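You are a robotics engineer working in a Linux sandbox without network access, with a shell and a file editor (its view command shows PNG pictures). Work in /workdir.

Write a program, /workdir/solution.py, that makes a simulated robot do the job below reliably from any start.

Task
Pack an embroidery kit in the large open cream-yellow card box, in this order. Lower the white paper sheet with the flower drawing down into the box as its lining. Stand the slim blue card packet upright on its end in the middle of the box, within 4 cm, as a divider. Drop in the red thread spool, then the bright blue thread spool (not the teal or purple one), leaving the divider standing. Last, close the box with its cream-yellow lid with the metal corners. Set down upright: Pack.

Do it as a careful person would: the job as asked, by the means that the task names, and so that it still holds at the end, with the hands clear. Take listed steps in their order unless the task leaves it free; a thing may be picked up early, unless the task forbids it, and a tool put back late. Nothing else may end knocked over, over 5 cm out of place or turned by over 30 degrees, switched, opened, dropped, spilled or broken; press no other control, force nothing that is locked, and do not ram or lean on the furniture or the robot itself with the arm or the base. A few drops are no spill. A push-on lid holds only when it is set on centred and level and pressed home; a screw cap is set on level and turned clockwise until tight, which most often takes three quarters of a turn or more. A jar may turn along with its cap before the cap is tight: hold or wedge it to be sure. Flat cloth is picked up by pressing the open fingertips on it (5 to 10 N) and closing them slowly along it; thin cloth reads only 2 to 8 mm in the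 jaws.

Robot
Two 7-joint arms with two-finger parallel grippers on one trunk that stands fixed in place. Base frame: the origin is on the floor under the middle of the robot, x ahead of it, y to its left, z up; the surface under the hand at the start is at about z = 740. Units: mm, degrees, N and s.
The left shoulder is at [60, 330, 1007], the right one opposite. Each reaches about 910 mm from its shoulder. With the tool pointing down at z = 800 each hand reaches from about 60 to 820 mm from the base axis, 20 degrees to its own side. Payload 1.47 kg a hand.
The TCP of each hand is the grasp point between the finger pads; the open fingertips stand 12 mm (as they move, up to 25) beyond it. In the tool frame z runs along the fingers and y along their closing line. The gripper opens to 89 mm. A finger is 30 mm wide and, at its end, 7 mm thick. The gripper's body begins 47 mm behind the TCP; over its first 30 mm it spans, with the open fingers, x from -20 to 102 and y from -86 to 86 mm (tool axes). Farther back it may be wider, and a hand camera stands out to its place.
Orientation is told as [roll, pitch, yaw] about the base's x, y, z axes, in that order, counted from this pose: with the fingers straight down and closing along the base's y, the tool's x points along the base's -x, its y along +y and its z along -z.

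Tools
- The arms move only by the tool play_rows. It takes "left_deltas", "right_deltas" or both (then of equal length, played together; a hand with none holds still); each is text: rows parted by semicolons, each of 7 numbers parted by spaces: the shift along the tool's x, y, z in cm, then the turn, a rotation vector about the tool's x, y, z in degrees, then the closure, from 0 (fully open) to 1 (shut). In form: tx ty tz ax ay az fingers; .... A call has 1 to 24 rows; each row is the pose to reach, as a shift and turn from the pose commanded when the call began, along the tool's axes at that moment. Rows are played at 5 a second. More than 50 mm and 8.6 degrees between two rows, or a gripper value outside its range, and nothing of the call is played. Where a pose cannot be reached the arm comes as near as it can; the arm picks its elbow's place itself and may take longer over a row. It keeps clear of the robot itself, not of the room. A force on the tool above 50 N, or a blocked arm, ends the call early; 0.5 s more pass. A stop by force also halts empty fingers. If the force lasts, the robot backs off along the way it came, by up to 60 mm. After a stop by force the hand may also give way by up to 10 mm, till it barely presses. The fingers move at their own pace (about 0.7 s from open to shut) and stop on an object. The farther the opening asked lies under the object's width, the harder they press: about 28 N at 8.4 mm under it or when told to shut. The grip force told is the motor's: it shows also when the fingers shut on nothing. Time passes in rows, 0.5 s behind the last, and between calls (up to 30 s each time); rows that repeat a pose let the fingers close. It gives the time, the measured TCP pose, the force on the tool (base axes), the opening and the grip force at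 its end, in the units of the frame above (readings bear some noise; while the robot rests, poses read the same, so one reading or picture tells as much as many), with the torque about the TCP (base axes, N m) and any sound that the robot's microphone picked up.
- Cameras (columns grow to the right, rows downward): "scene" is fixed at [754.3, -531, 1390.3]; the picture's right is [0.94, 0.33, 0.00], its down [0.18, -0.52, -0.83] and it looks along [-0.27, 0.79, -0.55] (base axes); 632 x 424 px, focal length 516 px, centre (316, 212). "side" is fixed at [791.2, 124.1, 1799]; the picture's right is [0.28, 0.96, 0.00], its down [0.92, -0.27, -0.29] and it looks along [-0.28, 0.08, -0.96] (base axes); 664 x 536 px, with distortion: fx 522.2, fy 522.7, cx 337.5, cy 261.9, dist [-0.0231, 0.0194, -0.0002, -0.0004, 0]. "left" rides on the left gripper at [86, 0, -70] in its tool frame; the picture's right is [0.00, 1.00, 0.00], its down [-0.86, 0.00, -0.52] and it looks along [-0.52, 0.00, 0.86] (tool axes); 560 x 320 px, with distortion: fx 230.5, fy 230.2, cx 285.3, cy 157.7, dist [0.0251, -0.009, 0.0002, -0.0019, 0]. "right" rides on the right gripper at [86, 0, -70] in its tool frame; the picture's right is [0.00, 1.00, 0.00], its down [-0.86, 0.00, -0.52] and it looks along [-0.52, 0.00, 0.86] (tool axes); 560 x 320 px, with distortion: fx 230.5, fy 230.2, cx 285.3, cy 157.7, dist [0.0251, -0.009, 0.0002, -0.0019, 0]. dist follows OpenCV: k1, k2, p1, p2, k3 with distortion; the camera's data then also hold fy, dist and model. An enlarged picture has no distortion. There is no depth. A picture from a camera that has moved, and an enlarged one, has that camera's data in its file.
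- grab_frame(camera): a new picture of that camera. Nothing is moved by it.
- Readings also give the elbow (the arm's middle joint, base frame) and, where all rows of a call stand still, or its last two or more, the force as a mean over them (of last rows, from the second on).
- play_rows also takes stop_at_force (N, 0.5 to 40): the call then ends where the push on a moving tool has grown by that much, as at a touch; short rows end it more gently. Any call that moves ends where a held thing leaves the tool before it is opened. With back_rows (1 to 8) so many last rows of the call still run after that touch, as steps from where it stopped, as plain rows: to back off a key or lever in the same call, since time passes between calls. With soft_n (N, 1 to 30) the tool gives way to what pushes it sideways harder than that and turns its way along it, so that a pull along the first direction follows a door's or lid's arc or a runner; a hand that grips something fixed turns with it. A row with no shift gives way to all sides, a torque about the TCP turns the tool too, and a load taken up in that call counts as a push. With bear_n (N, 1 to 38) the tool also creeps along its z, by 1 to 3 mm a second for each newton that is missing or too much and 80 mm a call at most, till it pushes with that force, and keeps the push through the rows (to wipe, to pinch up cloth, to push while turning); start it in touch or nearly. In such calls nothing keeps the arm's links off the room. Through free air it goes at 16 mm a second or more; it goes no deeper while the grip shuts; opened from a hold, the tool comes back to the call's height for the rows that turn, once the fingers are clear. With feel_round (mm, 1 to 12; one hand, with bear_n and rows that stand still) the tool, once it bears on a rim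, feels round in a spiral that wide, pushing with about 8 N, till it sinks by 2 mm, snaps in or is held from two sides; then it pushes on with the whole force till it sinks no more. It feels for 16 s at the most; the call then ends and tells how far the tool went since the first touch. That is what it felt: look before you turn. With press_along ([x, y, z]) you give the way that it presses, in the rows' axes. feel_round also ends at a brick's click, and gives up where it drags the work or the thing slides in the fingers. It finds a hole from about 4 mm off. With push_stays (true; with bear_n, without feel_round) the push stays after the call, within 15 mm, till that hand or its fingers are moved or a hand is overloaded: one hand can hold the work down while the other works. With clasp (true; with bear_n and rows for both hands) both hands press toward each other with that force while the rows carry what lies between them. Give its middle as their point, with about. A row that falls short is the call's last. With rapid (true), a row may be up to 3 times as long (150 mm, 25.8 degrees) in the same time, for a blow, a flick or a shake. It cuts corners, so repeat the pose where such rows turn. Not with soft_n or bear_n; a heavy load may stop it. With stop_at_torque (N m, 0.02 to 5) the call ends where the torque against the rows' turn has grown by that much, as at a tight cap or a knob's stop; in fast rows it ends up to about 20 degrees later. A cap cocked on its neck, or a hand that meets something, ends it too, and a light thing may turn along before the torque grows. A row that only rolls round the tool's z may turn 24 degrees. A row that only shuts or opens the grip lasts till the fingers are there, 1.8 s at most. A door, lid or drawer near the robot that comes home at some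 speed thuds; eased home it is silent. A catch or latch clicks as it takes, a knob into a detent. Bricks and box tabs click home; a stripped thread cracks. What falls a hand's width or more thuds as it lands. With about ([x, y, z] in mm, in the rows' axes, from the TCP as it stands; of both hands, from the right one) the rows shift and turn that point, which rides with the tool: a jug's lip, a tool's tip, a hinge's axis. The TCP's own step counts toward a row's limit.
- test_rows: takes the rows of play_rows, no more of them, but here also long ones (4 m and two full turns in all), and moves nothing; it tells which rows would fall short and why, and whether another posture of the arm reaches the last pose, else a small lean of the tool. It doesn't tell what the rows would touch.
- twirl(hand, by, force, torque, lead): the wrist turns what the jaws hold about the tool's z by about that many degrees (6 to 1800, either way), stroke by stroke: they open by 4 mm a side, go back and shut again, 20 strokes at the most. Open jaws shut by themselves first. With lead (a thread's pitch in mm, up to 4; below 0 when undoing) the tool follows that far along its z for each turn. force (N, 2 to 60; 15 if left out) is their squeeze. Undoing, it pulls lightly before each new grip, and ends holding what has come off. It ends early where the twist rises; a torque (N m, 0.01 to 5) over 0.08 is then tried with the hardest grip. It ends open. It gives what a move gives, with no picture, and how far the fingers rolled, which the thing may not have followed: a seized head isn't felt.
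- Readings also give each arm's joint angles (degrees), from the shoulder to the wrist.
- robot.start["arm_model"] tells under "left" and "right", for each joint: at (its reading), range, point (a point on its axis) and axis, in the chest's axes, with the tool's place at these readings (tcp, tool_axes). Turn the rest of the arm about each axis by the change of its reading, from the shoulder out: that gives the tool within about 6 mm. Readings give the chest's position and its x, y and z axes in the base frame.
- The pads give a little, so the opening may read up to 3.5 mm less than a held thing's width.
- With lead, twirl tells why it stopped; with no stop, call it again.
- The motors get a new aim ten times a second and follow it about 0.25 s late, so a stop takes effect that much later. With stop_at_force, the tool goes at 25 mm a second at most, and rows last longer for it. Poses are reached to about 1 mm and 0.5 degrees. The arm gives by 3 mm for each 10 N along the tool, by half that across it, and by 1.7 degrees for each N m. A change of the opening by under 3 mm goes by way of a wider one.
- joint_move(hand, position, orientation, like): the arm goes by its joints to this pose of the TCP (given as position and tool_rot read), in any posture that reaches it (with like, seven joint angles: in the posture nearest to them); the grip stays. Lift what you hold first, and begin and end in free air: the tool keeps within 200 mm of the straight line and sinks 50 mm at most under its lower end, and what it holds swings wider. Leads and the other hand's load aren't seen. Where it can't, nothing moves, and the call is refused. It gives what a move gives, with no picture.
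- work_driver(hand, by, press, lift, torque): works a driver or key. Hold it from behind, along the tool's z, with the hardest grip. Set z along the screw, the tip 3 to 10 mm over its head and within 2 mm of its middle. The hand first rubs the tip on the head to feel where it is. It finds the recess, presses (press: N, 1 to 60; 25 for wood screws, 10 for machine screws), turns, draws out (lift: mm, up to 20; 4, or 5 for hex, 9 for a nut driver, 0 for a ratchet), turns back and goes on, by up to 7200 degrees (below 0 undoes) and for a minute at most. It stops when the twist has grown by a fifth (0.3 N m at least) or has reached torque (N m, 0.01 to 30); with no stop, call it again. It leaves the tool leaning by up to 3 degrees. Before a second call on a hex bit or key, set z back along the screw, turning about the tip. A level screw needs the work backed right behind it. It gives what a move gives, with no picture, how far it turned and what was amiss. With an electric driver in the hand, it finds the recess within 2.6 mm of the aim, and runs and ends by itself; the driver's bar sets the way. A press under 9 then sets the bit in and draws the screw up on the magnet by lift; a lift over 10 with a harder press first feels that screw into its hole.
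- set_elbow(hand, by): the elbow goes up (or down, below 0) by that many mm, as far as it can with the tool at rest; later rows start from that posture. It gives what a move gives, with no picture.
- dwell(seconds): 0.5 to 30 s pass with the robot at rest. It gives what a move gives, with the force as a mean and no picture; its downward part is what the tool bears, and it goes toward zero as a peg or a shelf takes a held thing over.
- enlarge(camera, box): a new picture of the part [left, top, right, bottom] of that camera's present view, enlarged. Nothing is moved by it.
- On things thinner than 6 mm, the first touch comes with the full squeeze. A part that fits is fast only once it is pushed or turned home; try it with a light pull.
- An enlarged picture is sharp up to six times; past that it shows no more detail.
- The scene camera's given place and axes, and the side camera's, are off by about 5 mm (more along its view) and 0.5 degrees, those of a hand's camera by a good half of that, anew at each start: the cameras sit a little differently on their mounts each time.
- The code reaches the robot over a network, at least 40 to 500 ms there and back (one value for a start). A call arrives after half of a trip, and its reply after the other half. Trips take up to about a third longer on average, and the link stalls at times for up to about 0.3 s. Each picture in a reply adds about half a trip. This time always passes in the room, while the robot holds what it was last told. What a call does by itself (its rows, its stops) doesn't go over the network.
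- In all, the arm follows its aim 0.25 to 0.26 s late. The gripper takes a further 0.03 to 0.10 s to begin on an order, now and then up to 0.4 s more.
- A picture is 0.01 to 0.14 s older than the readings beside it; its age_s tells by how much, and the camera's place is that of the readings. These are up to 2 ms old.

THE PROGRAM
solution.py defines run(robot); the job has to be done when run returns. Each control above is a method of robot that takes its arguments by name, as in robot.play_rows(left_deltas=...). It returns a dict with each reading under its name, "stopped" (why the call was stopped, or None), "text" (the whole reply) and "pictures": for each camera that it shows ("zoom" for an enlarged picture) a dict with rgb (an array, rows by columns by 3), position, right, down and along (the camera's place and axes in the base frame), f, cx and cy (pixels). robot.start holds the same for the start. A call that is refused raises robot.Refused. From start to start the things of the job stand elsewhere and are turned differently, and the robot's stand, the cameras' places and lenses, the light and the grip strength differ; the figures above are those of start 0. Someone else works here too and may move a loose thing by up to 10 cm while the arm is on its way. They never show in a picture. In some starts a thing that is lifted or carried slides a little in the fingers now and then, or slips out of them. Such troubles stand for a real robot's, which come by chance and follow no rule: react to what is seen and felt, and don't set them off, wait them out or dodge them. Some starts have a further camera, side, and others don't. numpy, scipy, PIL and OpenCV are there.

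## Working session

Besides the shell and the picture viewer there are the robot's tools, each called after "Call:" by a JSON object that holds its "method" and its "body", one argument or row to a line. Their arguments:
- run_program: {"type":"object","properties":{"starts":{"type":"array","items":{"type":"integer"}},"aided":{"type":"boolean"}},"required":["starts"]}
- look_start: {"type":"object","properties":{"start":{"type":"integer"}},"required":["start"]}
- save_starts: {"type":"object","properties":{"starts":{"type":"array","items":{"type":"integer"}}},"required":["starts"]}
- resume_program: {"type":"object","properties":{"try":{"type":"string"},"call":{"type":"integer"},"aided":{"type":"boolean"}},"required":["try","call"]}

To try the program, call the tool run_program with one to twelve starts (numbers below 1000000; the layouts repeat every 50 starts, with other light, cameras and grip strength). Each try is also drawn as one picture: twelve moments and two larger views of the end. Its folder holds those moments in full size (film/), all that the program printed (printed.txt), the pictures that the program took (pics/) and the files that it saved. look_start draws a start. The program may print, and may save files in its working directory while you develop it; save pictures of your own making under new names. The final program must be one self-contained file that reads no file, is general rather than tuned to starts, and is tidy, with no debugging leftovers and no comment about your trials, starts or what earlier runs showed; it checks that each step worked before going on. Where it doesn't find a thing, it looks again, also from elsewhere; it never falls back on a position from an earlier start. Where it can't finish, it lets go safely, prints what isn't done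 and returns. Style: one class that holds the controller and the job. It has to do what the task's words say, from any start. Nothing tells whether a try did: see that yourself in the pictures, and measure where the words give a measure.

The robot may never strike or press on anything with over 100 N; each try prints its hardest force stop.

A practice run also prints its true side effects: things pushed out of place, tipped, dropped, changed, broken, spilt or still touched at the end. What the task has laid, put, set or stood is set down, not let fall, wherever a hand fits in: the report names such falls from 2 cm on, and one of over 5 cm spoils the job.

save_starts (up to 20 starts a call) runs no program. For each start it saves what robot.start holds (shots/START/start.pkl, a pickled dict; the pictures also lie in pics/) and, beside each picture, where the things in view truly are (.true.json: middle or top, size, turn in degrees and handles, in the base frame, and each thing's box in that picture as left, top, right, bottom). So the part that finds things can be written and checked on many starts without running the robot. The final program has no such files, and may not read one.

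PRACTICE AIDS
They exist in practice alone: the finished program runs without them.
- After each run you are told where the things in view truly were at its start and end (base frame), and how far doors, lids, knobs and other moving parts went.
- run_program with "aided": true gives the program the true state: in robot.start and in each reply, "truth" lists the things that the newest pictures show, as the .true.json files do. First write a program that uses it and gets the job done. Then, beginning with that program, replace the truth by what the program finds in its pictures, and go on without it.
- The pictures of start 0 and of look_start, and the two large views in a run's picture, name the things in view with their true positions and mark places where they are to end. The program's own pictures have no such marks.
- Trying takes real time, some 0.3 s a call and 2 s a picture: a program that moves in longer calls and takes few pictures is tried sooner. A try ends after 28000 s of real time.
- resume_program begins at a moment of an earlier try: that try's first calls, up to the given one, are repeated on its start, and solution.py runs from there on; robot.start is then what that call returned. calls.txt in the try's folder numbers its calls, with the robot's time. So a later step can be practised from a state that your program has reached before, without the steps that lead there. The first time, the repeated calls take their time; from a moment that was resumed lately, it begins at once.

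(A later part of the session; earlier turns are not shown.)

Call:
{"method": "run_program", "body": {
  "starts": [18,1,17,7],
  "aided": true
}}

```text
start 18: the program ran to its end; ended at 43 s after 19 calls; force stops 0; side effects: none; picture: runs/029_start18/film.png
truly, at the start (base frame, mm): pattern sheet middle [430.0, 300.0, 740.0]; cream storage box middle [697.0, 152.0, 802.0], turned -86.0 degrees; bead pack middle [313.0, 512.0, 795.0], turned -2.0 degrees; cream storage box top [697.0, 152.0, 744.0], turned -86.0 degrees; thread spool middle [400.0, 450.0, 755.0], turned -105.0 degrees; thread spool middle [400.0, 530.0, 755.0], turned -105.0 degrees; cream storage box lid middle [380.0, 0.0, 835.0], turned 0.0 degrees; archive box lid middle [380.0, 0.0, 806.0], turned 0.0 degrees; lint roller middle [560.0, 710.0, 766.0], turned -85.0 degrees; archive box middle [380.0, 0.0, 778.0], turned 0.0 degrees
truly, at the end (base frame, mm): pattern sheet middle [694.0, 159.0, 746.0]; cream storage box middle [697.0, 152.0, 802.0], turned -85.0 degrees; bead pack middle [313.0, 512.0, 795.0], turned -2.0 degrees; cream storage box top [697.0, 152.0, 744.0], turned -85.0 degrees; thread spool middle [400.0, 450.0, 755.0], turned -105.0 degrees; thread spool middle [400.0, 530.0, 755.0], turned -105.0 degrees; cream storage box lid middle [380.0, 0.0, 835.0], turned 0.0 degrees; teal iron dial middle [946.0, 102.0, 830.0], turned to 0.0 degrees (shut 0.0, open 270.0); teal iron middle [946.0, 102.0, 824.0], turned 82.0 degrees; thread spool middle [920.0, 300.0, 768.0], turned -90.0 degrees; teal iron rest middle [945.0, 100.0, 746.0], turned -90.0 degrees; bobbin middle [875.0, 355.0, 746.0], turned -90.0 degrees; archive box lid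 middle [380.0, 0.0, 806.0], turned 0.0 degrees; bobbin middle [865.0, 400.0, 746.0], turned -90.0 degrees; thread spool middle [940.0, 355.0, 768.0], turned -90.0 degrees; thread spool middle [925.0, 410.0, 768.0], turned -90.0 degrees
truly, parts that move: teal iron dial turns from 0 (shut) to 270 (open) degrees: 0 at the start, 0 to 0 on the way, 0 at the end
pitch 5 hang z23 h97 -24/-19/23/26 | touch z1 h69 -23/-21/20/26 | 50 z0 h61 -53/-41/39/55 | 63 z0 h42 -67/-61/59/69 | 76 z0 h9 -71/-71/74/76 | 89 z0 h6 -71/-71/75/75 | up z0 h9 -72/-71/75/75 | end z0 h9 -70/-70/76/76 | box [0. 0. 0.]

start 1: the program ran to its end; ended at 45 s after 21 calls; force stops 0; side effects: none; picture: runs/029_start1/film.png
truly, at the start (base frame, mm): pattern sheet middle [480.0, 250.0, 740.0]; cream storage box middle [729.0, 134.0, 802.0], turned 13.0 degrees; bead pack middle [428.0, 536.0, 795.0], turned 161.0 degrees; cream storage box top [729.0, 134.0, 744.0], turned 13.0 degrees; thread spool middle [450.0, 400.0, 755.0], turned -105.0 degrees; thread spool middle [450.0, 480.0, 755.0], turned -105.0 degrees; cream storage box lid middle [430.0, -50.0, 835.0], turned 0.0 degrees; archive box lid middle [430.0, -50.0, 806.0], turned 0.0 degrees; archive box middle [430.0, -50.0, 778.0], turned 0.0 degrees
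truly, at the end (base frame, mm): pattern sheet middle [720.0, 131.0, 748.0]; cream storage box middle [729.0, 134.0, 802.0], turned 13.0 degrees; bead pack middle [428.0, 536.0, 795.0], turned 161.0 degrees; cream storage box top [729.0, 134.0, 744.0], turned 13.0 degrees; thread spool middle [450.0, 400.0, 755.0], turned -105.0 degrees; thread spool middle [450.0, 480.0, 755.0], turned -105.0 degrees; cream storage box lid middle [430.0, -50.0, 835.0], turned 0.0 degrees; archive box lid middle [430.0, -50.0, 806.0], turned 0.0 degrees; teal iron dial middle [996.0, 52.0, 830.0], turned to 0.0 degrees (shut 0.0, open 270.0); archive box middle [430.0, -50.0, 778.0], turned 0.0 degrees; teal iron middle [996.0, 52.0, 824.0], turned 82.0 degrees; thread spool middle [970.0, 250.0, 768.0], turned -90.0 degrees; bobbin middle [925.0, 305.0, 746.0], turned -90.0 degrees; teal iron rest middle [995.0, 50.0, 746.0], turned -90.0 degrees; bobbin middle [915.0, 350.0, 746.0], turned -90.0 degrees; thread spool middle [990.0, 305.0, 768.0], turned -90.0 degrees
truly, parts that move: teal iron dial turns from 0 (shut) to 270 (open) degrees: 0 at the start, 0 to 0 on the way, 0 at the end
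pitch 5 hang z18 h104 -31/-29/25/25 | touch z1 h71 -34/-33/20/23 | 50 z0 h59 -56/-45/39/52 | 63 z0 h41 -67/-61/59/68 | 76 z0 h13 -73/-71/73/73 | 89 z0 h12 -72/-71/74/75 | up z0 h13 -73/-71/73/74 | end z0 h13 -73/-72/73/74 | box [0. 0. 0.]

start 17: the program ran to its end; ended at 45 s after 19 calls; force stops 0; side effects: none; picture: runs/029_start17/film.png
truly, at the start (base frame, mm): pattern sheet middle [430.0, 250.0, 740.0]; cream storage box middle [669.0, 181.0, 802.0], turned -1.0 degrees; bead pack middle [630.0, 438.0, 795.0], turned -158.0 degrees; cream storage box top [669.0, 181.0, 744.0], turned -1.0 degrees; thread spool middle [400.0, 400.0, 755.0], turned -105.0 degrees; thread spool middle [400.0, 480.0, 755.0], turned -105.0 degrees; cream storage box lid middle [380.0, -50.0, 835.0], turned 0.0 degrees; archive box lid middle [380.0, -50.0, 806.0], turned 0.0 degrees; lint roller middle [560.0, 660.0, 766.0], turned -85.0 degrees; archive box middle [380.0, -50.0, 778.0], turned 0.0 degrees; sponge middle [650.0, 610.0, 756.0]
truly, at the end (base frame, mm): pattern sheet middle [662.0, 182.0, 746.0]; cream storage box middle [669.0, 181.0, 802.0], turned -1.0 degrees; bead pack middle [630.0, 438.0, 795.0], turned -158.0 degrees; cream storage box top [669.0, 181.0, 744.0], turned -1.0 degrees; thread spool middle [400.0, 400.0, 755.0], turned -105.0 degrees; thread spool middle [400.0, 480.0, 755.0], turned -105.0 degrees; cream storage box lid middle [380.0, -50.0, 835.0], turned 0.0 degrees; bobbin middle [875.0, 305.0, 746.0], turned -90.0 degrees; thread spool middle [920.0, 250.0, 768.0], turned -90.0 degrees; teal iron dial middle [946.0, 52.0, 830.0], turned to 0.0 degrees (shut 0.0, open 270.0); archive box lid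 middle [380.0, -50.0, 806.0], turned 0.0 degrees; bobbin middle [865.0, 350.0, 746.0], turned -90.0 degrees; teal iron middle [946.0, 52.0, 824.0], turned 82.0 degrees; thread spool middle [940.0, 305.0, 768.0], turned -90.0 degrees; embroidery hoop middle [773.0, 452.0, 744.0], turned 40.0 degrees; thread spool middle [925.0, 360.0, 768.0], turned -90.0 degrees
truly, parts that move: teal iron dial turns from 0 (shut) to 270 (open) degrees: 0 at the start, 0 to 0 on the way, 0 at the end
pitch 5 hang z23 h99 -30/-22/22/30 | touch z0 h70 -28/-23/23/32 | 50 z0 h59 -58/-43/42/58 | 63 z0 h42 -69/-60/59/70 | 76 z0 h15 -74/-73/70/72 | 89 z0 h8 -75/-73/72/72 | up z0 h10 -75/-74/71/72 | end z0 h10 -77/-76/69/70 | box [0. 0. 0.]

start 7: the program ran to its end; ended at 43 s after 19 calls; force stops 0; side effects: none; picture: runs/029_start7/film.png
truly, at the start (base frame, mm): pattern sheet middle [480.0, 250.0, 740.0]; cream storage box middle [740.0, 170.0, 802.0], turned 0.0 degrees; bead pack middle [561.0, 188.0, 795.0], turned -39.0 degrees; cream storage box top [740.0, 170.0, 744.0], turned 0.0 degrees; thread spool middle [450.0, 400.0, 755.0], turned -105.0 degrees; thread spool middle [450.0, 480.0, 755.0], turned -105.0 degrees; cream storage box lid middle [430.0, -50.0, 835.0], turned 0.0 degrees; archive box lid middle [430.0, -50.0, 806.0], turned 0.0 degrees; archive box middle [430.0, -50.0, 778.0], turned 0.0 degrees
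truly, at the end (base frame, mm): pattern sheet middle [732.0, 169.0, 747.0]; cream storage box middle [740.0, 170.0, 802.0], turned 0.0 degrees; bead pack middle [563.0, 188.0, 795.0], turned -41.0 degrees; cream storage box top [740.0, 170.0, 744.0], turned 0.0 degrees; thread spool middle [450.0, 400.0, 755.0], turned -105.0 degrees; thread spool middle [450.0, 480.0, 755.0], turned -105.0 degrees; cream storage box lid middle [430.0, -50.0, 835.0], turned 0.0 degrees; archive box lid middle [430.0, -50.0, 806.0], turned 0.0 degrees; archive box middle [430.0, -50.0, 778.0], turned 0.0 degrees; teal iron dial middle [996.0, 52.0, 830.0], turned to 0.0 degrees (shut 0.0, open 270.0); thread spool middle [970.0, 250.0, 768.0], turned -90.0 degrees; bobbin middle [925.0, 305.0, 746.0], turned -90.0 degrees; teal iron middle [996.0, 52.0, 824.0], turned 82.0 degrees; bobbin middle [915.0, 350.0, 746.0], turned -90.0 degrees; thread spool middle [990.0, 305.0, 768.0], turned -90.0 degrees; teal iron rest middle [995.0, 50.0, 746.0], turned -90.0 degrees
truly, parts that move: teal iron dial turns from 0 (shut) to 270 (open) degrees: 0 at the start, 0 to 0 on the way, 0 at the end
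pitch 5 hang z21 h96 -26/-23/24/27 | touch z0 h69 -27/-22/22/29 | 50 z0 h60 -55/-41/41/55 | 63 z0 h40 -68/-60/62/69 | 76 z0 h11 -73/-72/73/73 | 89 z0 h10 -74/-72/72/73 | up z0 h11 -74/-72/72/73 | end z0 h11 -76/-74/70/71 | box [0. 0. 0.]
```

```bash
cd /workdir && wc -l src/*.py && cat src/00_head.py src/10_arm.py src/15_vision.py
```

```text
  100 src/00_head.py
  195 src/10_arm.py
  228 src/15_vision.py
   76 src/20_eye.py
  217 src/30_job.py
  172 src/40_lid.py
   64 src/50_run.py
 1052 total
"""Packs an embroidery kit: lining sheet, divider, red spool, blue spool, lid.

Lengths are in mm, angles in degrees, forces in N, all in the base frame.
A pose is a position and a rotation matrix. The left hand places the contents;
both hands clasp the lid between them.
"""
from itertools import product
from types import SimpleNamespace as Record

import cv2
import numpy as np
from scipy.ndimage import map_coordinates
from scipy.optimize import least_squares, minimize
from scipy.spatial.transform import Rotation

UP = np.array([0.0, 0.0, 1.0])
DOWNWARD = np.diag([1.0, -1.0, -1.0])


def vec(*values):
    return np.array(values, float)


def unit(v):
    return v / max(np.linalg.norm(v), 1e-9)


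def turned(rotation_vector):
    return Rotation.from_rotvec(rotation_vector, degrees=True).as_matrix()


def yawed(angle):
    c, s = np.cos(np.radians(angle)), np.sin(np.radians(angle))
    return np.array([[c, -s, 0.0], [s, c, 0.0], [0.0, 0.0, 1.0]])


def azimuth(v):
    return np.degrees(np.arctan2(v[1], v[0]))


def wrapped(angle, period=360):
    return (angle + period / 2) % period - period / 2


def excess(value, limit, scale):
    """A cost that is zero up to the limit and grows with the square beyond it."""
    return (max(value - limit, 0.0) / scale) ** 2


class KitPacker:
    """The controller and the job."""

    HANDS = ("left", "right")
    TABLE = 740.0
    FLOOR = 744.0
    RIM = 864.0
    WALL = 3.0
    TRAVEL = 990.0
    OPEN = 89.0
    REACH = 628.0
    SQUEEZE = 22.0
    CLASP_GAP = 64.0
    SPOOLS = ("red spool", "blue spool")
    CONTENTS = ("sheet", "packet") + SPOOLS
    SIZE = {
        "box": vec(230, 299, 124),
        "lid": vec(238, 307, 32),
        "sheet": vec(105, 148, 1),
        "packet": vec(44, 20, 110),
        "red spool": vec(56, 30, 30),
        "blue spool": vec(56, 30, 30),
    }
    # The space that a held thing may fill, along the tool's axes.
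    BULK = {
        "sheet": ((-55, 55), (-22, 22), (-15, 95)),
        "packet": ((-50, 25), (-22, 22), (-15, 95)),
        "red spool": ((-30, 30), (-15, 15), (-8, 28)),
        "blue spool": ((-30, 30), (-15, 15), (-8, 28)),
    }
    MOUNT_PLAY = vec(3, 3, 6, 0.3, 0.3, 0.3)
    THREAD = {"red spool": (22.5, 14.0), "blue spool": (21.5, 11.3)}
    # Hue, its tolerance, and the least saturation.
    COLOUR = {"packet": (181, 31, 0.21), "red spool": (4, 10, 0.36), "blue spool": (223, 11, 0.25)}

    def __init__(self, robot):
        self.robot = robot
        self.state = dict(robot.start)
        self.gap = {hand: self.OPEN for hand in self.HANDS}
        chest = np.array(robot.start["chest position"], float)
        self.shoulder = {hand: chest + robot.start["arm_model"][hand]["point"][0] for hand in self.HANDS}
        self.white = {hand: (0, np.ones(3)) for hand in self.HANDS}
        self.mount = {hand: np.zeros(6) for hand in self.HANDS}
        self.tolerance = 4.0
        self.things = {}
        self.sightings = []
        self.spare_place = None
        self.carrying = None
        self.clasp = None
        self.done = set()

    # ------------------------------------------------------------------ the arms

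    def call(self, control, **arguments):
        reply = getattr(self.robot, control)(**arguments)
        self.state.update(reply)
        return reply

    def pose(self, hand):
        turn = Rotation.from_euler("xyz", self.state[hand + "_tool_rot"], degrees=True).as_matrix()
        return np.array(self.state[hand + "_position"], float), turn @ yawed(180) @ DOWNWARD

    def force(self, hand):
        return np.array(self.state[hand + "_ft_force"], float)

    @staticmethod
    def tool(heading, pitch=0.0):
        """Fingers down, the camera's side facing the heading, the fingers pitched toward that side."""
        return yawed(heading) @ DOWNWARD @ turned([0, pitch, 0])

    @staticmethod
    def lean_and_heading(R):
        """Splits a tool rotation into its lean from the vertical (a rotation vector) and its heading."""
        axis = np.cross(-UP, R[:, 2])
        lean = unit(axis) * np.degrees(np.arctan2(np.linalg.norm(axis), -R[2, 2]))
        return lean, azimuth(turned(-lean) @ R[:, 0])

    def posture(self, hand, p, R):
        """Shoulder-to-wrist distance, wrist roll and wrist bend at a pose, with the elbow up."""
        upper, fore, kink = 297.7, 351.2, np.radians(12.75)
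        z = R[:, 2]
        flange = p - 247 * z - self.shoulder[hand]
        forearm = unit(flange)
        for _ in range(4):
            offset = unit(forearm - (forearm @ z) * z)
            wrist = flange - 76 * offset
            distance = np.linalg.norm(wrist)
            line = wrist / distance
            dip = kink + np.arccos(np.clip((fore**2 + distance**2 - upper**2) / (2 * fore * distance), -1, 1))
            forearm = line * np.cos(dip) + unit(line[2] * line - UP) * np.sin(dip)
        return distance, azimuth(offset @ R), np.degrees(np.arccos(np.clip(forearm @ z, -1, 1)))

    def strain(self, hand, p, R):
        """A cost that grows as a pose nears the arm's limits."""
        distance, roll, bend = self.posture(hand, p, R)
        return (excess(distance, 600, 10) + excess(distance, 636, 1) + excess(-distance, -260, 15)
                + excess(abs(roll), 135, 10) + excess(abs(roll), 166, 1) + excess(-bend, -22, 5))

    def within_reach(self, hand, p, R):
        """The rotation, leaned away from the shoulder as far as it takes to reach the position."""
        axis = unit(np.cross(p - self.shoulder[hand], UP))
        for lean in range(45):
            leaned = turned(axis * lean) @ R
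            if self.posture(hand, p, leaned)[0] <= self.REACH:
                break
        return leaned

    def line(self, hand, p, R, gap, step):
        """Rows from the present pose to another one, turning the way that the wrist's range allows."""
        p0, R0 = self.pose(hand)
        lean0, heading0 = self.lean_and_heading(R0)
        lean, heading = self.lean_and_heading(R)
        turn = wrapped(heading - heading0)
        if abs(turn) > 5 or np.linalg.norm((p - p0)[:2]) > 50:
            roll = self.state[hand + "_joint angles"][6] * (1 if hand == "left" else -1)
            roll += turn - wrapped(azimuth(p - self.shoulder[hand]) - azimuth(p0 - self.shoulder[hand]))
            turn += 360 * round((self.posture(hand, p, R)[1] - roll) / 360)
        count = max(np.linalg.norm(p - p0) / step, np.hypot(turn, np.linalg.norm(lean - lean0)) / 7.5, 1)
        return [(p0 + (p - p0) * k, turned(lean0 + (lean - lean0) * k) @ self.tool(heading0 + turn * k), gap)
                for k in np.linspace(0, 1, int(np.ceil(count)) + 1)[1:]]

    def play(self, rows, pivot=None, **options):
        """Plays (position, rotation, opening) rows for each hand given; tells why the call stopped.

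        With a pivot, the positions are those of that point, which rides with both hands.
        """
        if pivot is not None:
            p, R = self.pose("right")
            options["about"] = [float(value) for value in (pivot - p) @ R]
        for hand, poses in rows.items():
            p0, R0 = self.pose(hand)
            p0 = p0 if pivot is None else pivot
            options[hand + "_deltas"] = ";".join(
                " ".join("%.4f" % value for value in (
                    *((p - p0) @ R0 / 10), *Rotation.from_matrix(R0.T @ R).as_rotvec(degrees=True),
                    1 - gap / self.OPEN))
                for p, R, gap in poses)
            self.gap[hand] = poses[-1][2]
        return self.call("play_rows", **options)["stopped"]

    def move(self, goals, gap=None, step=40.0, **options):
        """Moves the hands straight to their (position, rotation) goals; tells why they stopped short."""
        for _ in range(6):
            rows = {hand: self.line(hand, p, R, self.gap[hand] if gap is None else gap, step)
                    for hand, (p, R) in goals.items()}
            count = max(map(len, rows.values()))
            stopped = self.play({hand: (poses + poses[-1:] * count)[:min(count, 24)]
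                                 for hand, poses in rows.items()}, **options)
            if stopped:
                return stopped
            if count <= 24 and all(np.linalg.norm(self.pose(hand)[0] - goals[hand][0]) < 6 for hand in goals):
                return None
        raise RuntimeError("an arm cannot reach where it has to go")

    def go(self, p, R=None, hand="left", **options):
        return self.move({hand: (p, self.pose(hand)[1] if R is None else R)}, **options)

    def grip(self, gap, rows=1, hand="left"):
        """Brings the fingers to an opening in so many rows, with the hand at rest."""
        p, R = self.pose(hand)
        self.play({hand: [(p, R, g) for g in np.linspace(self.gap[hand], gap, rows + 1)[1:]] + [(p, R, gap)]})

    def rise(self, height, hand="left", **options):
        p, R = self.pose(hand)
        if p[2] < height - 5:
            p[2] = height
            return self.go(p, self.within_reach(hand, p, R), hand, **options)
        return None

    def travel(self, p, R, hand="left", **options):
        """Goes up, across and down to a pose, leaning the tool where the arm is too short otherwise."""
        here = self.pose(hand)[0]
        stopped = None
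        if np.linalg.norm((p - here)[:2]) > 30 or (self.pose(hand)[1].T @ R).trace() < 2.8:
            stopped = self.rise(self.TRAVEL, hand, **options)
            if p[2] < self.TRAVEL and not stopped:
                above = vec(p[0], p[1], self.TRAVEL)
                stopped = self.go(above, self.within_reach(hand, above, R), hand, **options)
        return stopped or self.go(p, self.within_reach(hand, p, R), hand, **options)

    def park(self, hand):
        side = 1 if hand == "left" else -1
        self.travel(vec(430, 440 * side, 1120), self.tool(15 * side, 15), hand, gap=self.OPEN)

    # ------------------------------------------------------------------ room for the hand

    @staticmethod
    def fingertip(gap):
        """How far the fingertips stand beyond the TCP at an opening."""
        return np.interp(gap, [20, 36, 45, 54, 62, 70, 80, 89], [25, 24.4, 23.5, 22.3, 20.8, 18.8, 15.8, 12.2])

    def hand_blocks(self, gap):
        """The gripper, its camera and the wrist as blocks of points in the tool frame, the fingers first."""
        tip, knuckle = self.fingertip(gap), gap / 2 + 14
        elbow, low = np.interp(gap, [0, 45, 89], [54, 73, 87]), np.interp(gap, [0, 45, 89], [-32, -40, -50])
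        blocks = [(-15, 15, gap / 2, knuckle, -25, tip), (-15, 15, knuckle, (knuckle + elbow) / 2, low, low + 15),
                  (-15, 15, elbow - 1, elbow, low - 40, low), (-38, 38, 0, 53, -150, -47), (-57, -33, 0, 17, -123, -83),
                  (76, 110, 0, 14, -98, -63), (38, 80, 0, 8, -120, -88)]
        return [vec(1, side, 1) * list(product(*(np.linspace(a, b, 2 + int((b - a) / spacing))
                                                 for a, b, spacing in zip(block[::2], block[1::2], (14, 14, 30)))))
                for block in blocks for side in (1, -1)]

    def hand_points(self, gap):
        return np.vstack(self.hand_blocks(gap))

    def prisms(self, without=(), hollow=False):
        """The known things as upright prisms (middle, turn, half sizes, top); the box solid or as walls."""
        prisms = []
        for name, thing in self.things.items():
            if name in without or name == "sheet":
                continue
            turn = yawed(thing.yaw)
            half = np.abs(turn.T @ thing.R) @ self.SIZE[name] / 2
            if name == "box" and hollow:
                for axis, sign in product((0, 1), (-1, 1)):
                    middle = thing.p + turn[:, axis] * sign * (half[axis] - self.WALL + 200)
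                    prisms.append((middle, turn, vec(200, 200), self.RIM))
            else:
                prisms.append((thing.p, turn, half[:2] + (vec(12, 0) if name == "lid" else 0), thing.p[2] + half[2]))
        return prisms

    @staticmethod
    def clearance(points, prisms):
        """The least distance from points to prisms; below zero where they overlap."""
        least = 99.0
        for middle, turn, half, top in prisms:
            beyond = np.column_stack([np.abs((points - middle) @ turn[:, :2]) - half, points[:, 2] - top])
            distance = np.linalg.norm(np.maximum(beyond, 0), axis=1) + np.minimum(beyond.max(axis=1), 0)
            least = min(least, distance.min())
        return least

    def choose(self, options, prisms, what):
        """The cheapest of some left-hand poses, counting their own cost, strain and the room for their points."""
        best, least = None, 150.0
        for option in sorted(options, key=lambda option: option.cost):
            if option.cost >= least:
                break
            cost = option.cost + self.strain("left", option.p, option.R)
            if cost < least:
                room = self.clearance(option.p + option.points @ option.R.T, prisms)
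                cost += excess(-room, -16, 3) + excess(-room, -6, 0.6)
                if cost < least:
                    best, least = Record(**{**vars(option), "cost": cost, "room": room}), cost
        if best is None:
            raise RuntimeError("the hand has no room to " + what)
        return best

    # ------------------------------------------------------------------ pictures

    def view(self, camera, picture):
        """A picture freed of distortion and colour cast, with its camera and the pixels that the hand leaves free."""
        lens = np.array([[picture["f"], 0, picture["cx"]], [0, picture.get("fy", picture["f"]), picture["cy"]], [0, 0, 1]])
        rgb = np.asarray(picture["rgb"], np.float32)
        image = cv2.undistort(np.dstack([rgb, np.ones_like(rgb[..., 0])]), lens, vec(*picture.get("dist", [0] * 5)))
        low, high = rgb.min(axis=2), rgb.max(axis=2)
        neutral = rgb[(low > 130) & (high < 250) & (low > 0.83 * high)]
        if len(neutral) > self.white[camera][0]:
            self.white[camera] = (len(neutral), np.median(neutral / neutral.mean(axis=1, keepdims=True), axis=0))
        view = Record(camera=camera, lens=lens, origin=vec(*picture["position"]), layers={},
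                      axes=np.column_stack([picture["right"], picture["down"], picture["along"]]),
                      rgb=image[..., :3], free=(image[..., 3] > 0.99).astype(np.uint8))
        p, R = self.pose(camera)
        blocks = self.hand_blocks(self.state[camera + "_opening"])
        load = [np.array(list(product(*self.BULK[self.carrying])))] if self.carrying else []
        for points in blocks[:2] + [np.vstack(blocks[2:6])] + load:
            cover = cv2.convexHull(np.clip(self.project(view, p + points @ R.T), -3000, 3000).astype(np.int32))
            cv2.fillConvexPoly(view.free, cover, 0)
            cv2.polylines(view.free, [cover], True, 0, int(lens[0, 0] / 12))
        return view

    def camera_pose(self, view):
        """The camera's place and axes, corrected by what is known about its mount."""
        mount = self.mount[view.camera]
        return view.origin + view.axes @ mount[:3], view.axes @ turned(mount[3:])

    def project(self, view, points):
        origin, axes = self.camera_pose(view)
        local = (points - origin) @ axes
        return local[..., :2] / np.maximum(local[..., 2:], 1.0) * view.lens.diagonal()[:2] + view.lens[:2, 2]

    def unproject(self, view, pixel, height):
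        origin, axes = self.camera_pose(view)
        ray = axes @ np.linalg.solve(view.lens, vec(*pixel, 1))
        return origin + ray * (height - origin[2]) / min(ray[2], -0.05)

    @staticmethod
    def sample(layer, pixels):
        return map_coordinates(layer, [pixels[..., 1], pixels[..., 0]], output=float, order=1)

    def colour(self, view, name):
        """Where a picture has a thing's colour (for the sheet, its ink), from 0 to 1."""
        rgb = cv2.GaussianBlur(view.rgb, (0, 0), 0.6)
        rgb = np.where(rgb.max(axis=2, keepdims=True) > 252, rgb, rgb / self.white[view.camera][1]).astype(np.float32)
        hue, saturation, value = cv2.split(cv2.cvtColor(rgb, cv2.COLOR_RGB2HSV))
        if name in self.COLOUR:
            middle, spread, palest = self.COLOUR[name]
            return (np.abs(wrapped(hue - middle)) < spread) & (saturation > palest) & (value > 25)
        if name == "sheet":
            grey, patch = rgb.mean(axis=2), np.ones((7, 7), np.uint8)
            paper = cv2.morphologyEx(grey, cv2.MORPH_CLOSE, patch)
            blank = (paper > 100) & (saturation < 0.2) & (cv2.morphologyEx(paper, cv2.MORPH_GRADIENT, patch) < 25)
            return np.clip((paper - grey - 4) / 8, 0, 1) * cv2.erode(blank.astype(np.uint8), patch)
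        red, green, blue = cv2.split(rgb)
        return (green - blue - 0.7 * (red - green) > 0.09 * green) & (red > green - 4) & (saturation < 0.68) & (value > 70)

    def layer(self, view, name, blur=0.0):
        """A thing's colour in the free part of a picture, blurred."""
        if (name, blur) not in view.layers:
            free = view.free.astype(np.float32)
            view.layers[name, blur] = (self.colour(view, name) * free).astype(np.float32) if not blur else (
                cv2.GaussianBlur(self.layer(view, name), (0, 0), blur) / np.maximum(cv2.GaussianBlur(free, (0, 0), blur), 0.05))
        return view.layers[name, blur]

    # ------------------------------------------------------------------ things in pictures

    def rim(self, name, thing, eye):
        """The corners of the outline of a thing's coloured part as seen from above, in its own frame."""
        if name in self.SPOOLS:
            end, radius = self.THREAD[name]
            angles = np.radians(azimuth(((eye - thing.p) @ thing.R)[1:]) + np.linspace(-86, 86, 9))
            arc = np.column_stack([0 * angles + end, radius * np.cos(angles), radius * np.sin(angles)])
            return np.vstack([arc, arc[::-1] * vec(-1, 1, 1)])
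        corners = np.array(list(product((-0.5, 0.5), repeat=3))) * self.SIZE[name]
        rays = thing.p + corners @ thing.R.T - eye
        flat = rays[:, :2] / np.minimum(rays[:, 2:], -1.0)
        return corners[cv2.convexHull(flat.astype(np.float32), returnPoints=False).ravel()]

    def rests(self, name):
        """The ways in which a thing can rest: the height of its middle and its rotation."""
        if name == "lid":
            return [(self.TABLE + height, np.eye(3)) for height in (95, 111, 16)]
        turns = {"box": [(0, 0, 0)], "packet": [(0, 0, 0), (90, 0, 0), (0, 90, 0)]}.get(name, [(0, 0, 0), (0, 90, 0)])
        return [(self.TABLE + np.abs(turned(turn)[2]) @ self.SIZE[name] / 2, turned(turn)) for turn in turns]

    def outline(self, view, name, thing):
        """The visible points of a thing's outline in its own frame, and what part of the whole outline they are."""
        ring = self.rim(name, thing, view.origin)
        ring = np.vstack([ring, ring[:1]])
        way = np.append(0, np.cumsum(np.linalg.norm(np.diff(ring, axis=0), axis=1)))
        steps = np.linspace(0, way[-1], 120, endpoint=False)
        points = np.column_stack([np.interp(steps, way, column) for column in ring.T])
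        if name == "box":
            points = points[points[:, 2] > self.SIZE[name][2] / 2 - 1]
        if name == "lid":
            points = points[np.any(np.abs(points[:, :2]) < self.SIZE[name][:2] / 2 - 35, axis=1)]
        pixels = self.project(view, thing.p + points @ thing.R.T)
        visible = (self.sample(view.free, pixels) > 0.99) & np.all((pixels > 3) & (pixels < vec(*view.free.shape[::-1]) - 4), axis=1)
        return points[visible], visible.sum() / len(steps)

    def misses(self, name, thing, outlines, blur):
        """How far the outlines are from the edge of the thing's colour: 0 on it, up to 1 in size away from it."""
        return np.concatenate([2 * self.sample(self.layer(view, name, blur), self.project(view, thing.p + points @ thing.R.T)) - 1
                               for view, points in outlines])

    @staticmethod
    def shifted(thing, change):
        """A thing moved by x, y and yaw, and further by z and two tilts if they are given."""
        x, y, yaw, z, *tilt = np.pad(change, (0, 6 - len(change)))
        return Record(p=thing.p + vec(x, y, z), R=turned([*tilt, 0]) @ yawed(yaw) @ thing.R, yaw=thing.yaw + yaw)

    def fit(self, name, thing, views, blurs, freedom=3):
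        """Moves a thing till its outline lies on the edges in the views; rates the match and how much of it shows."""
        for blur in blurs:
            outlines = [(view, self.outline(view, name, thing)[0]) for view in views]
            thing = self.shifted(thing, least_squares(
                lambda change: np.append(self.misses(name, self.shifted(thing, change), outlines, blur), change / 50),
                np.zeros(freedom), x_scale=4.0, max_nfev=12, ftol=1e-3).x)
        points, shown = zip(*(self.outline(view, name, thing) for view in views))
        hits = 1 - np.abs(self.misses(name, thing, list(zip(views, points)), self.tolerance))
        sides = np.abs(np.vstack(points)[:, :2] / self.SIZE[name][:2]).argmax(axis=1)
        groups = [hits[sides == 0], hits[sides == 1]] if name in ("box", "lid") else [hits]
        thing.match, thing.shown = min(group.sum() / max(len(group), 8) for group in groups), max(shown)
        return thing

    def calibrate(self, sightings):
        """Fits the cameras' mounts, together with the things seen, to (name, thing, views) sightings."""
        def unpack(values):
            self.mount = dict(zip(self.HANDS, values[:12].reshape(2, 6) * self.MOUNT_PLAY))
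            return [self.shifted(thing, change) for (_, thing, _), change in zip(sightings, values[12:].reshape(-1, 3))]

        values = np.append([self.mount[hand] / self.MOUNT_PLAY for hand in self.HANDS], np.zeros(3 * len(sightings)))
        for blur in (4, 2.5, 1.5):
            outlines = [[(view, self.outline(view, name, thing)[0]) for view in views]
                        for (name, _, views), thing in zip(sightings, unpack(values))]
            values = least_squares(lambda values: np.concatenate([values[:12], values[12:] / 50] + [
                self.misses(name, thing, outline, blur) for (name, _, _), thing, outline in zip(sightings, unpack(values), outlines)]),
                values, ftol=1e-4, method="lm").x
        self.tolerance = 2.0
        return unpack(values)

    def drawings(self, view):
        """Poses of the sheet, from matching the daisy with its leaf and caption to the ink in a view."""
        x, y = np.mgrid[-50:51:2.0, -72:73:2.0].reshape(2, -1)
        points, blossom = np.column_stack([x, y, 0 * x]), vec(9, 15, 0)
        drawing = np.interp(np.linalg.norm(points - blossom, axis=1), [5, 8, 22, 33], [0, 1, 0.8, 0])
        for start, end, width in (((-39.5, 26), (-39.5, 62), 5), ((-16, -21), (-3, -37), 6), ((-20, -14), (-34, -46), 2)):
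            stroke = np.linspace(start, end, 15)
            drawing += np.exp(-(np.hypot(x - stroke[:, :1], y - stroke[:, 1:]).min(axis=0) / width) ** 4)

        def unlikeness(pose):
            pixels = self.project(view, vec(*pose[:2], self.TABLE + 1) + (points - blossom) @ yawed(pose[2]).T)
            free = self.sample(view.free, pixels)
            ink = self.sample(self.layer(view, "sheet", 1.2), pixels)
            ink, expected = ((values - values @ free / (free.sum() + 1)) * free for values in (ink, drawing))
            return -(ink @ expected) / (np.linalg.norm(ink) + 0.5) / np.linalg.norm(drawing - drawing.mean())

        found, density = [], self.layer(view, "sheet", 10) * view.free
        while len(found) < 3 and density.max() > 0.01:
            peak = cv2.minMaxLoc(density)[3]
            cv2.circle(density, peak, 30, 0, -1)
            middle = vec(*self.unproject(view, peak, self.TABLE)[:2], 0)
            start = min((middle + offset for offset in product((-12, 0, 12), (-12, 0, 12), range(0, 360, 15))), key=unlikeness)
            best = minimize(unlikeness, start, method="Nelder-Mead", options=dict(
                initial_simplex=start + 6 * np.eye(4, 3), xatol=0.3, fatol=0.002))
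            R = yawed(best.x[2])
            found.append(Record(p=vec(*best.x[:2], self.TABLE) - R @ blossom, R=R, yaw=best.x[2], match=-best.fun, shown=1.0))
        return found

    def rectangles(self, name, views):
        """The two places where a cream rectangle as large as the box or lid shows best at the height of the rim."""
        cell, half = 8.0, self.SIZE[name][:2, None, None] / 2
        grid = np.stack(np.mgrid[0:1100:cell, -650:950:cell, self.RIM - 6:self.RIM - 5], axis=-1)[:, :, 0]
        seen = plan = 0
        for view in views:
            pixels = self.project(view, grid)
            free = self.sample(view.free, pixels)
            seen, plan = seen + free, plan + free * (self.sample(self.layer(view, name, 1.5), pixels) - 0.5)
        plan, yaws, scores = plan / np.maximum(seen, 1), np.arange(0, 180, 6), []
        for yaw in yaws:
            beyond = (np.abs(np.tensordot(yawed(-yaw)[:2, :2], np.mgrid[-27:28, -27:28] * cell, 1)) - half).max(axis=0)
            inside, around = beyond < 0, (beyond >= 0) & (beyond < 2 * cell)
            scores.append(cv2.filter2D(plan, -1, inside / inside.sum() - around / around.sum(), borderType=cv2.BORDER_CONSTANT))
        best, turn, found = np.max(scores, axis=0), yaws[np.argmax(scores, axis=0)], []
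        for _ in range(2):
            at = np.unravel_index(best.argmax(), best.shape)
            found.append((grid[at][:2], float(turn[at])))
            best[np.linalg.norm(grid - grid[at], axis=2) < 150] = -1
        return found

    def blobs(self, name, view):
        """Poses of a small thing, fitted to each patch of its colour that is about as large as it."""
        layer = cv2.morphologyEx(self.layer(view, name), cv2.MORPH_CLOSE, np.ones((3, 3)))
        count, _, stats, middles = cv2.connectedComponentsWithStats(layer.astype(np.uint8))
        found = []
        for blob, (height, R) in product(range(1, count), self.rests(name)):
            p = self.unproject(view, middles[blob], height)
            area = stats[blob, 4] * ((p - view.origin) @ view.axes[:, 2] / view.lens[0, 0]) ** 2
            if 150 < p[0] < 900 and abs(p[1]) < 780 and 300 < area < 4 * self.SIZE[name][0] * self.SIZE[name][2]:
                p += UP * (self.support(p) - self.TABLE)
                yaws = [0] if name in self.SPOOLS and abs(R[2, 0]) > 0.5 else range(0, 180, 30)
                blurs = (6, 3) if stats[blob, 4] > 700 else (3,)
                tries = [self.fit(name, Record(p=p, R=yawed(yaw) @ R, yaw=yaw), [view], blurs) for yaw in yaws]
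                found.append(self.fit(name, max(tries, key=lambda thing: thing.match), [view], (2, 1.2)))
        return found

    def evenness(self, name, thing, views):
        """Near 1 for the lid's even top, much less for the shaded inside of the open box."""
        points = np.array(list(product(np.linspace(-0.47, 0.47, 21), np.linspace(-0.47, 0.47, 21), [0.5]))) * self.SIZE[name]
        ratios = []
        for view in views:
            pixels = self.project(view, thing.p + points @ thing.R.T)
            cream = pixels[self.sample(self.layer(view, name), pixels) > 0.99]
            if len(cream) > 40:
                blue = self.sample(view.rgb[..., 2], cream)
                ratios.append(np.percentile(blue, 15) / np.percentile(blue, 85))
        return np.median(ratios) if ratios else np.nan

    def candidates(self, name, views):
        if name == "sheet":
            return [thing for view in views for thing in self.drawings(view)]
        if name in ("box", "lid"):
            return [self.fit(name, Record(p=vec(*middle, height), R=yawed(yaw + turn), yaw=yaw + turn), views, (10, 6, 3, 1.5))
                    for (middle, yaw), turn, (height, _) in product(self.rectangles(name, views), (0, 90), self.rests(name))]
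        return [thing for view in views for thing in self.blobs(name, view)]
```

```bash
cd /workdir && cat src/20_eye.py
```

```text
    def rating(self, name, thing, views, shown):
        """How well a pose explains the views, with unusual ways to rest rated lower; 0 if it is not convincing."""
        large = name in ("box", "lid")
        if thing.shown < shown or thing.match < (0.48 if large else 0.6):
            return 0.0
        if large and thing.shown > 0.4 and (self.evenness(name, thing, views) > 0.7) != (name == "lid"):
            return 0.0
        return thing.match + 0.3 * thing.shown - 0.17 * (thing.R[2, 2] < 0.5)

    def recognise(self, name, views):
        """Takes a thing's pose from some views; tells whether it was seen in them."""
        large, rated = name in ("box", "lid"), []
        if large and name in self.things:
            thing = self.fit(name, self.things[name], views, (6, 3, 1.5))
            rated = [(self.rating(name, thing, views, 0.15), thing)]
        if not any(rating for rating, _ in rated):
            rated = [(self.rating(name, thing, views, 0.45 if large else 0.8), thing) for thing in self.candidates(name, views)]
        rating, thing = max(rated, key=lambda pair: pair[0], default=(0, None))
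        if rating:
            self.things[name] = thing
        return rating > 0

    # ------------------------------------------------------------------ looking

    def view_pose(self, hand, target, distance, slant=0.0, swivel=0.0):
        """A pose whose camera has the target a little above the middle of its picture."""
        heading = azimuth(target - self.shoulder[hand]) + swivel
        for pitch in np.arange(21 + slant, 70, 3):
            R = self.tool(heading, pitch)
            p = target - R @ (vec(86, 0, -70) + distance * vec(-0.358, 0, 0.934))
            if self.posture(hand, p, R)[0] <= self.REACH:
                break
        return p, R

    def look(self, hand="left", enlarged=False):
        if enlarged:
            return self.view(hand, self.call("enlarge", camera=hand, box=[140, 30, 420, 190])["pictures"]["zoom"])
        return self.view(hand, self.call("grab_frame", camera=hand)["pictures"][hand])

    def look_at(self, target, distance, hand="left", slant=0.0, swivel=0.0, enlarged=False):
        self.travel(*self.view_pose(hand, target, distance, slant, swivel), hand)
        return self.look(hand, enlarged)

    def find(self, name):
        """Looks for a thing from above its last place, from around it and then all over the table; returns the view."""
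        places = [(*self.things[name].p[:2], slant, swivel)
                  for slant, swivel in ((0, 0), (18, 55), (18, -55))] if name in self.things else []
        places += [(x, y, 0, 0) for x, ys in ((450, (300, 550)), (650, (550, 300, 50)), (450, (50, -200)),
                                              (330, (200, 500)), (760, (400, 150))) for y in ys]
        height, distance = (self.RIM, 350) if name in ("box", "lid") else (self.TABLE, 340)
        for x, y, slant, swivel in places:
            view = self.look_at(vec(x, y, height), distance, "left", slant, swivel, enlarged=name == "sheet")
            if self.recognise(name, [view]):
                return view
        raise RuntimeError("the %s is not to be seen" % name)

    def survey(self):
        """Finds all the things, and calibrates the left camera on the box and the lid."""
        self.grip(0)
        views = [self.look_at(target, distance) for target, distance in (
            (vec(470, 440, 760), 470), (vec(680, 150, 800), 470), (vec(380, -20, 835), 420))]
        for name in ("box", "lid"):
            seen = views if self.recognise(name, views) else [self.find(name)]
            self.sightings.append((name, self.things[name], seen))
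        self.things["box"], self.things["lid"] = self.calibrate(self.sightings)
        for name in self.CONTENTS:
            if not self.recognise(name, views) or name == "packet":
                self.find(name)
        self.spare_place = self.things["sheet"].p

    def displacement(self, name, before):
        """How far a thing's ends have moved from an earlier pose."""
        now = self.things[name]
        turn = np.radians(abs(wrapped(now.yaw - before.yaw, 180)))
        return np.linalg.norm(now.p - before.p) + turn * np.max(self.SIZE[name][:2]) / 2
```

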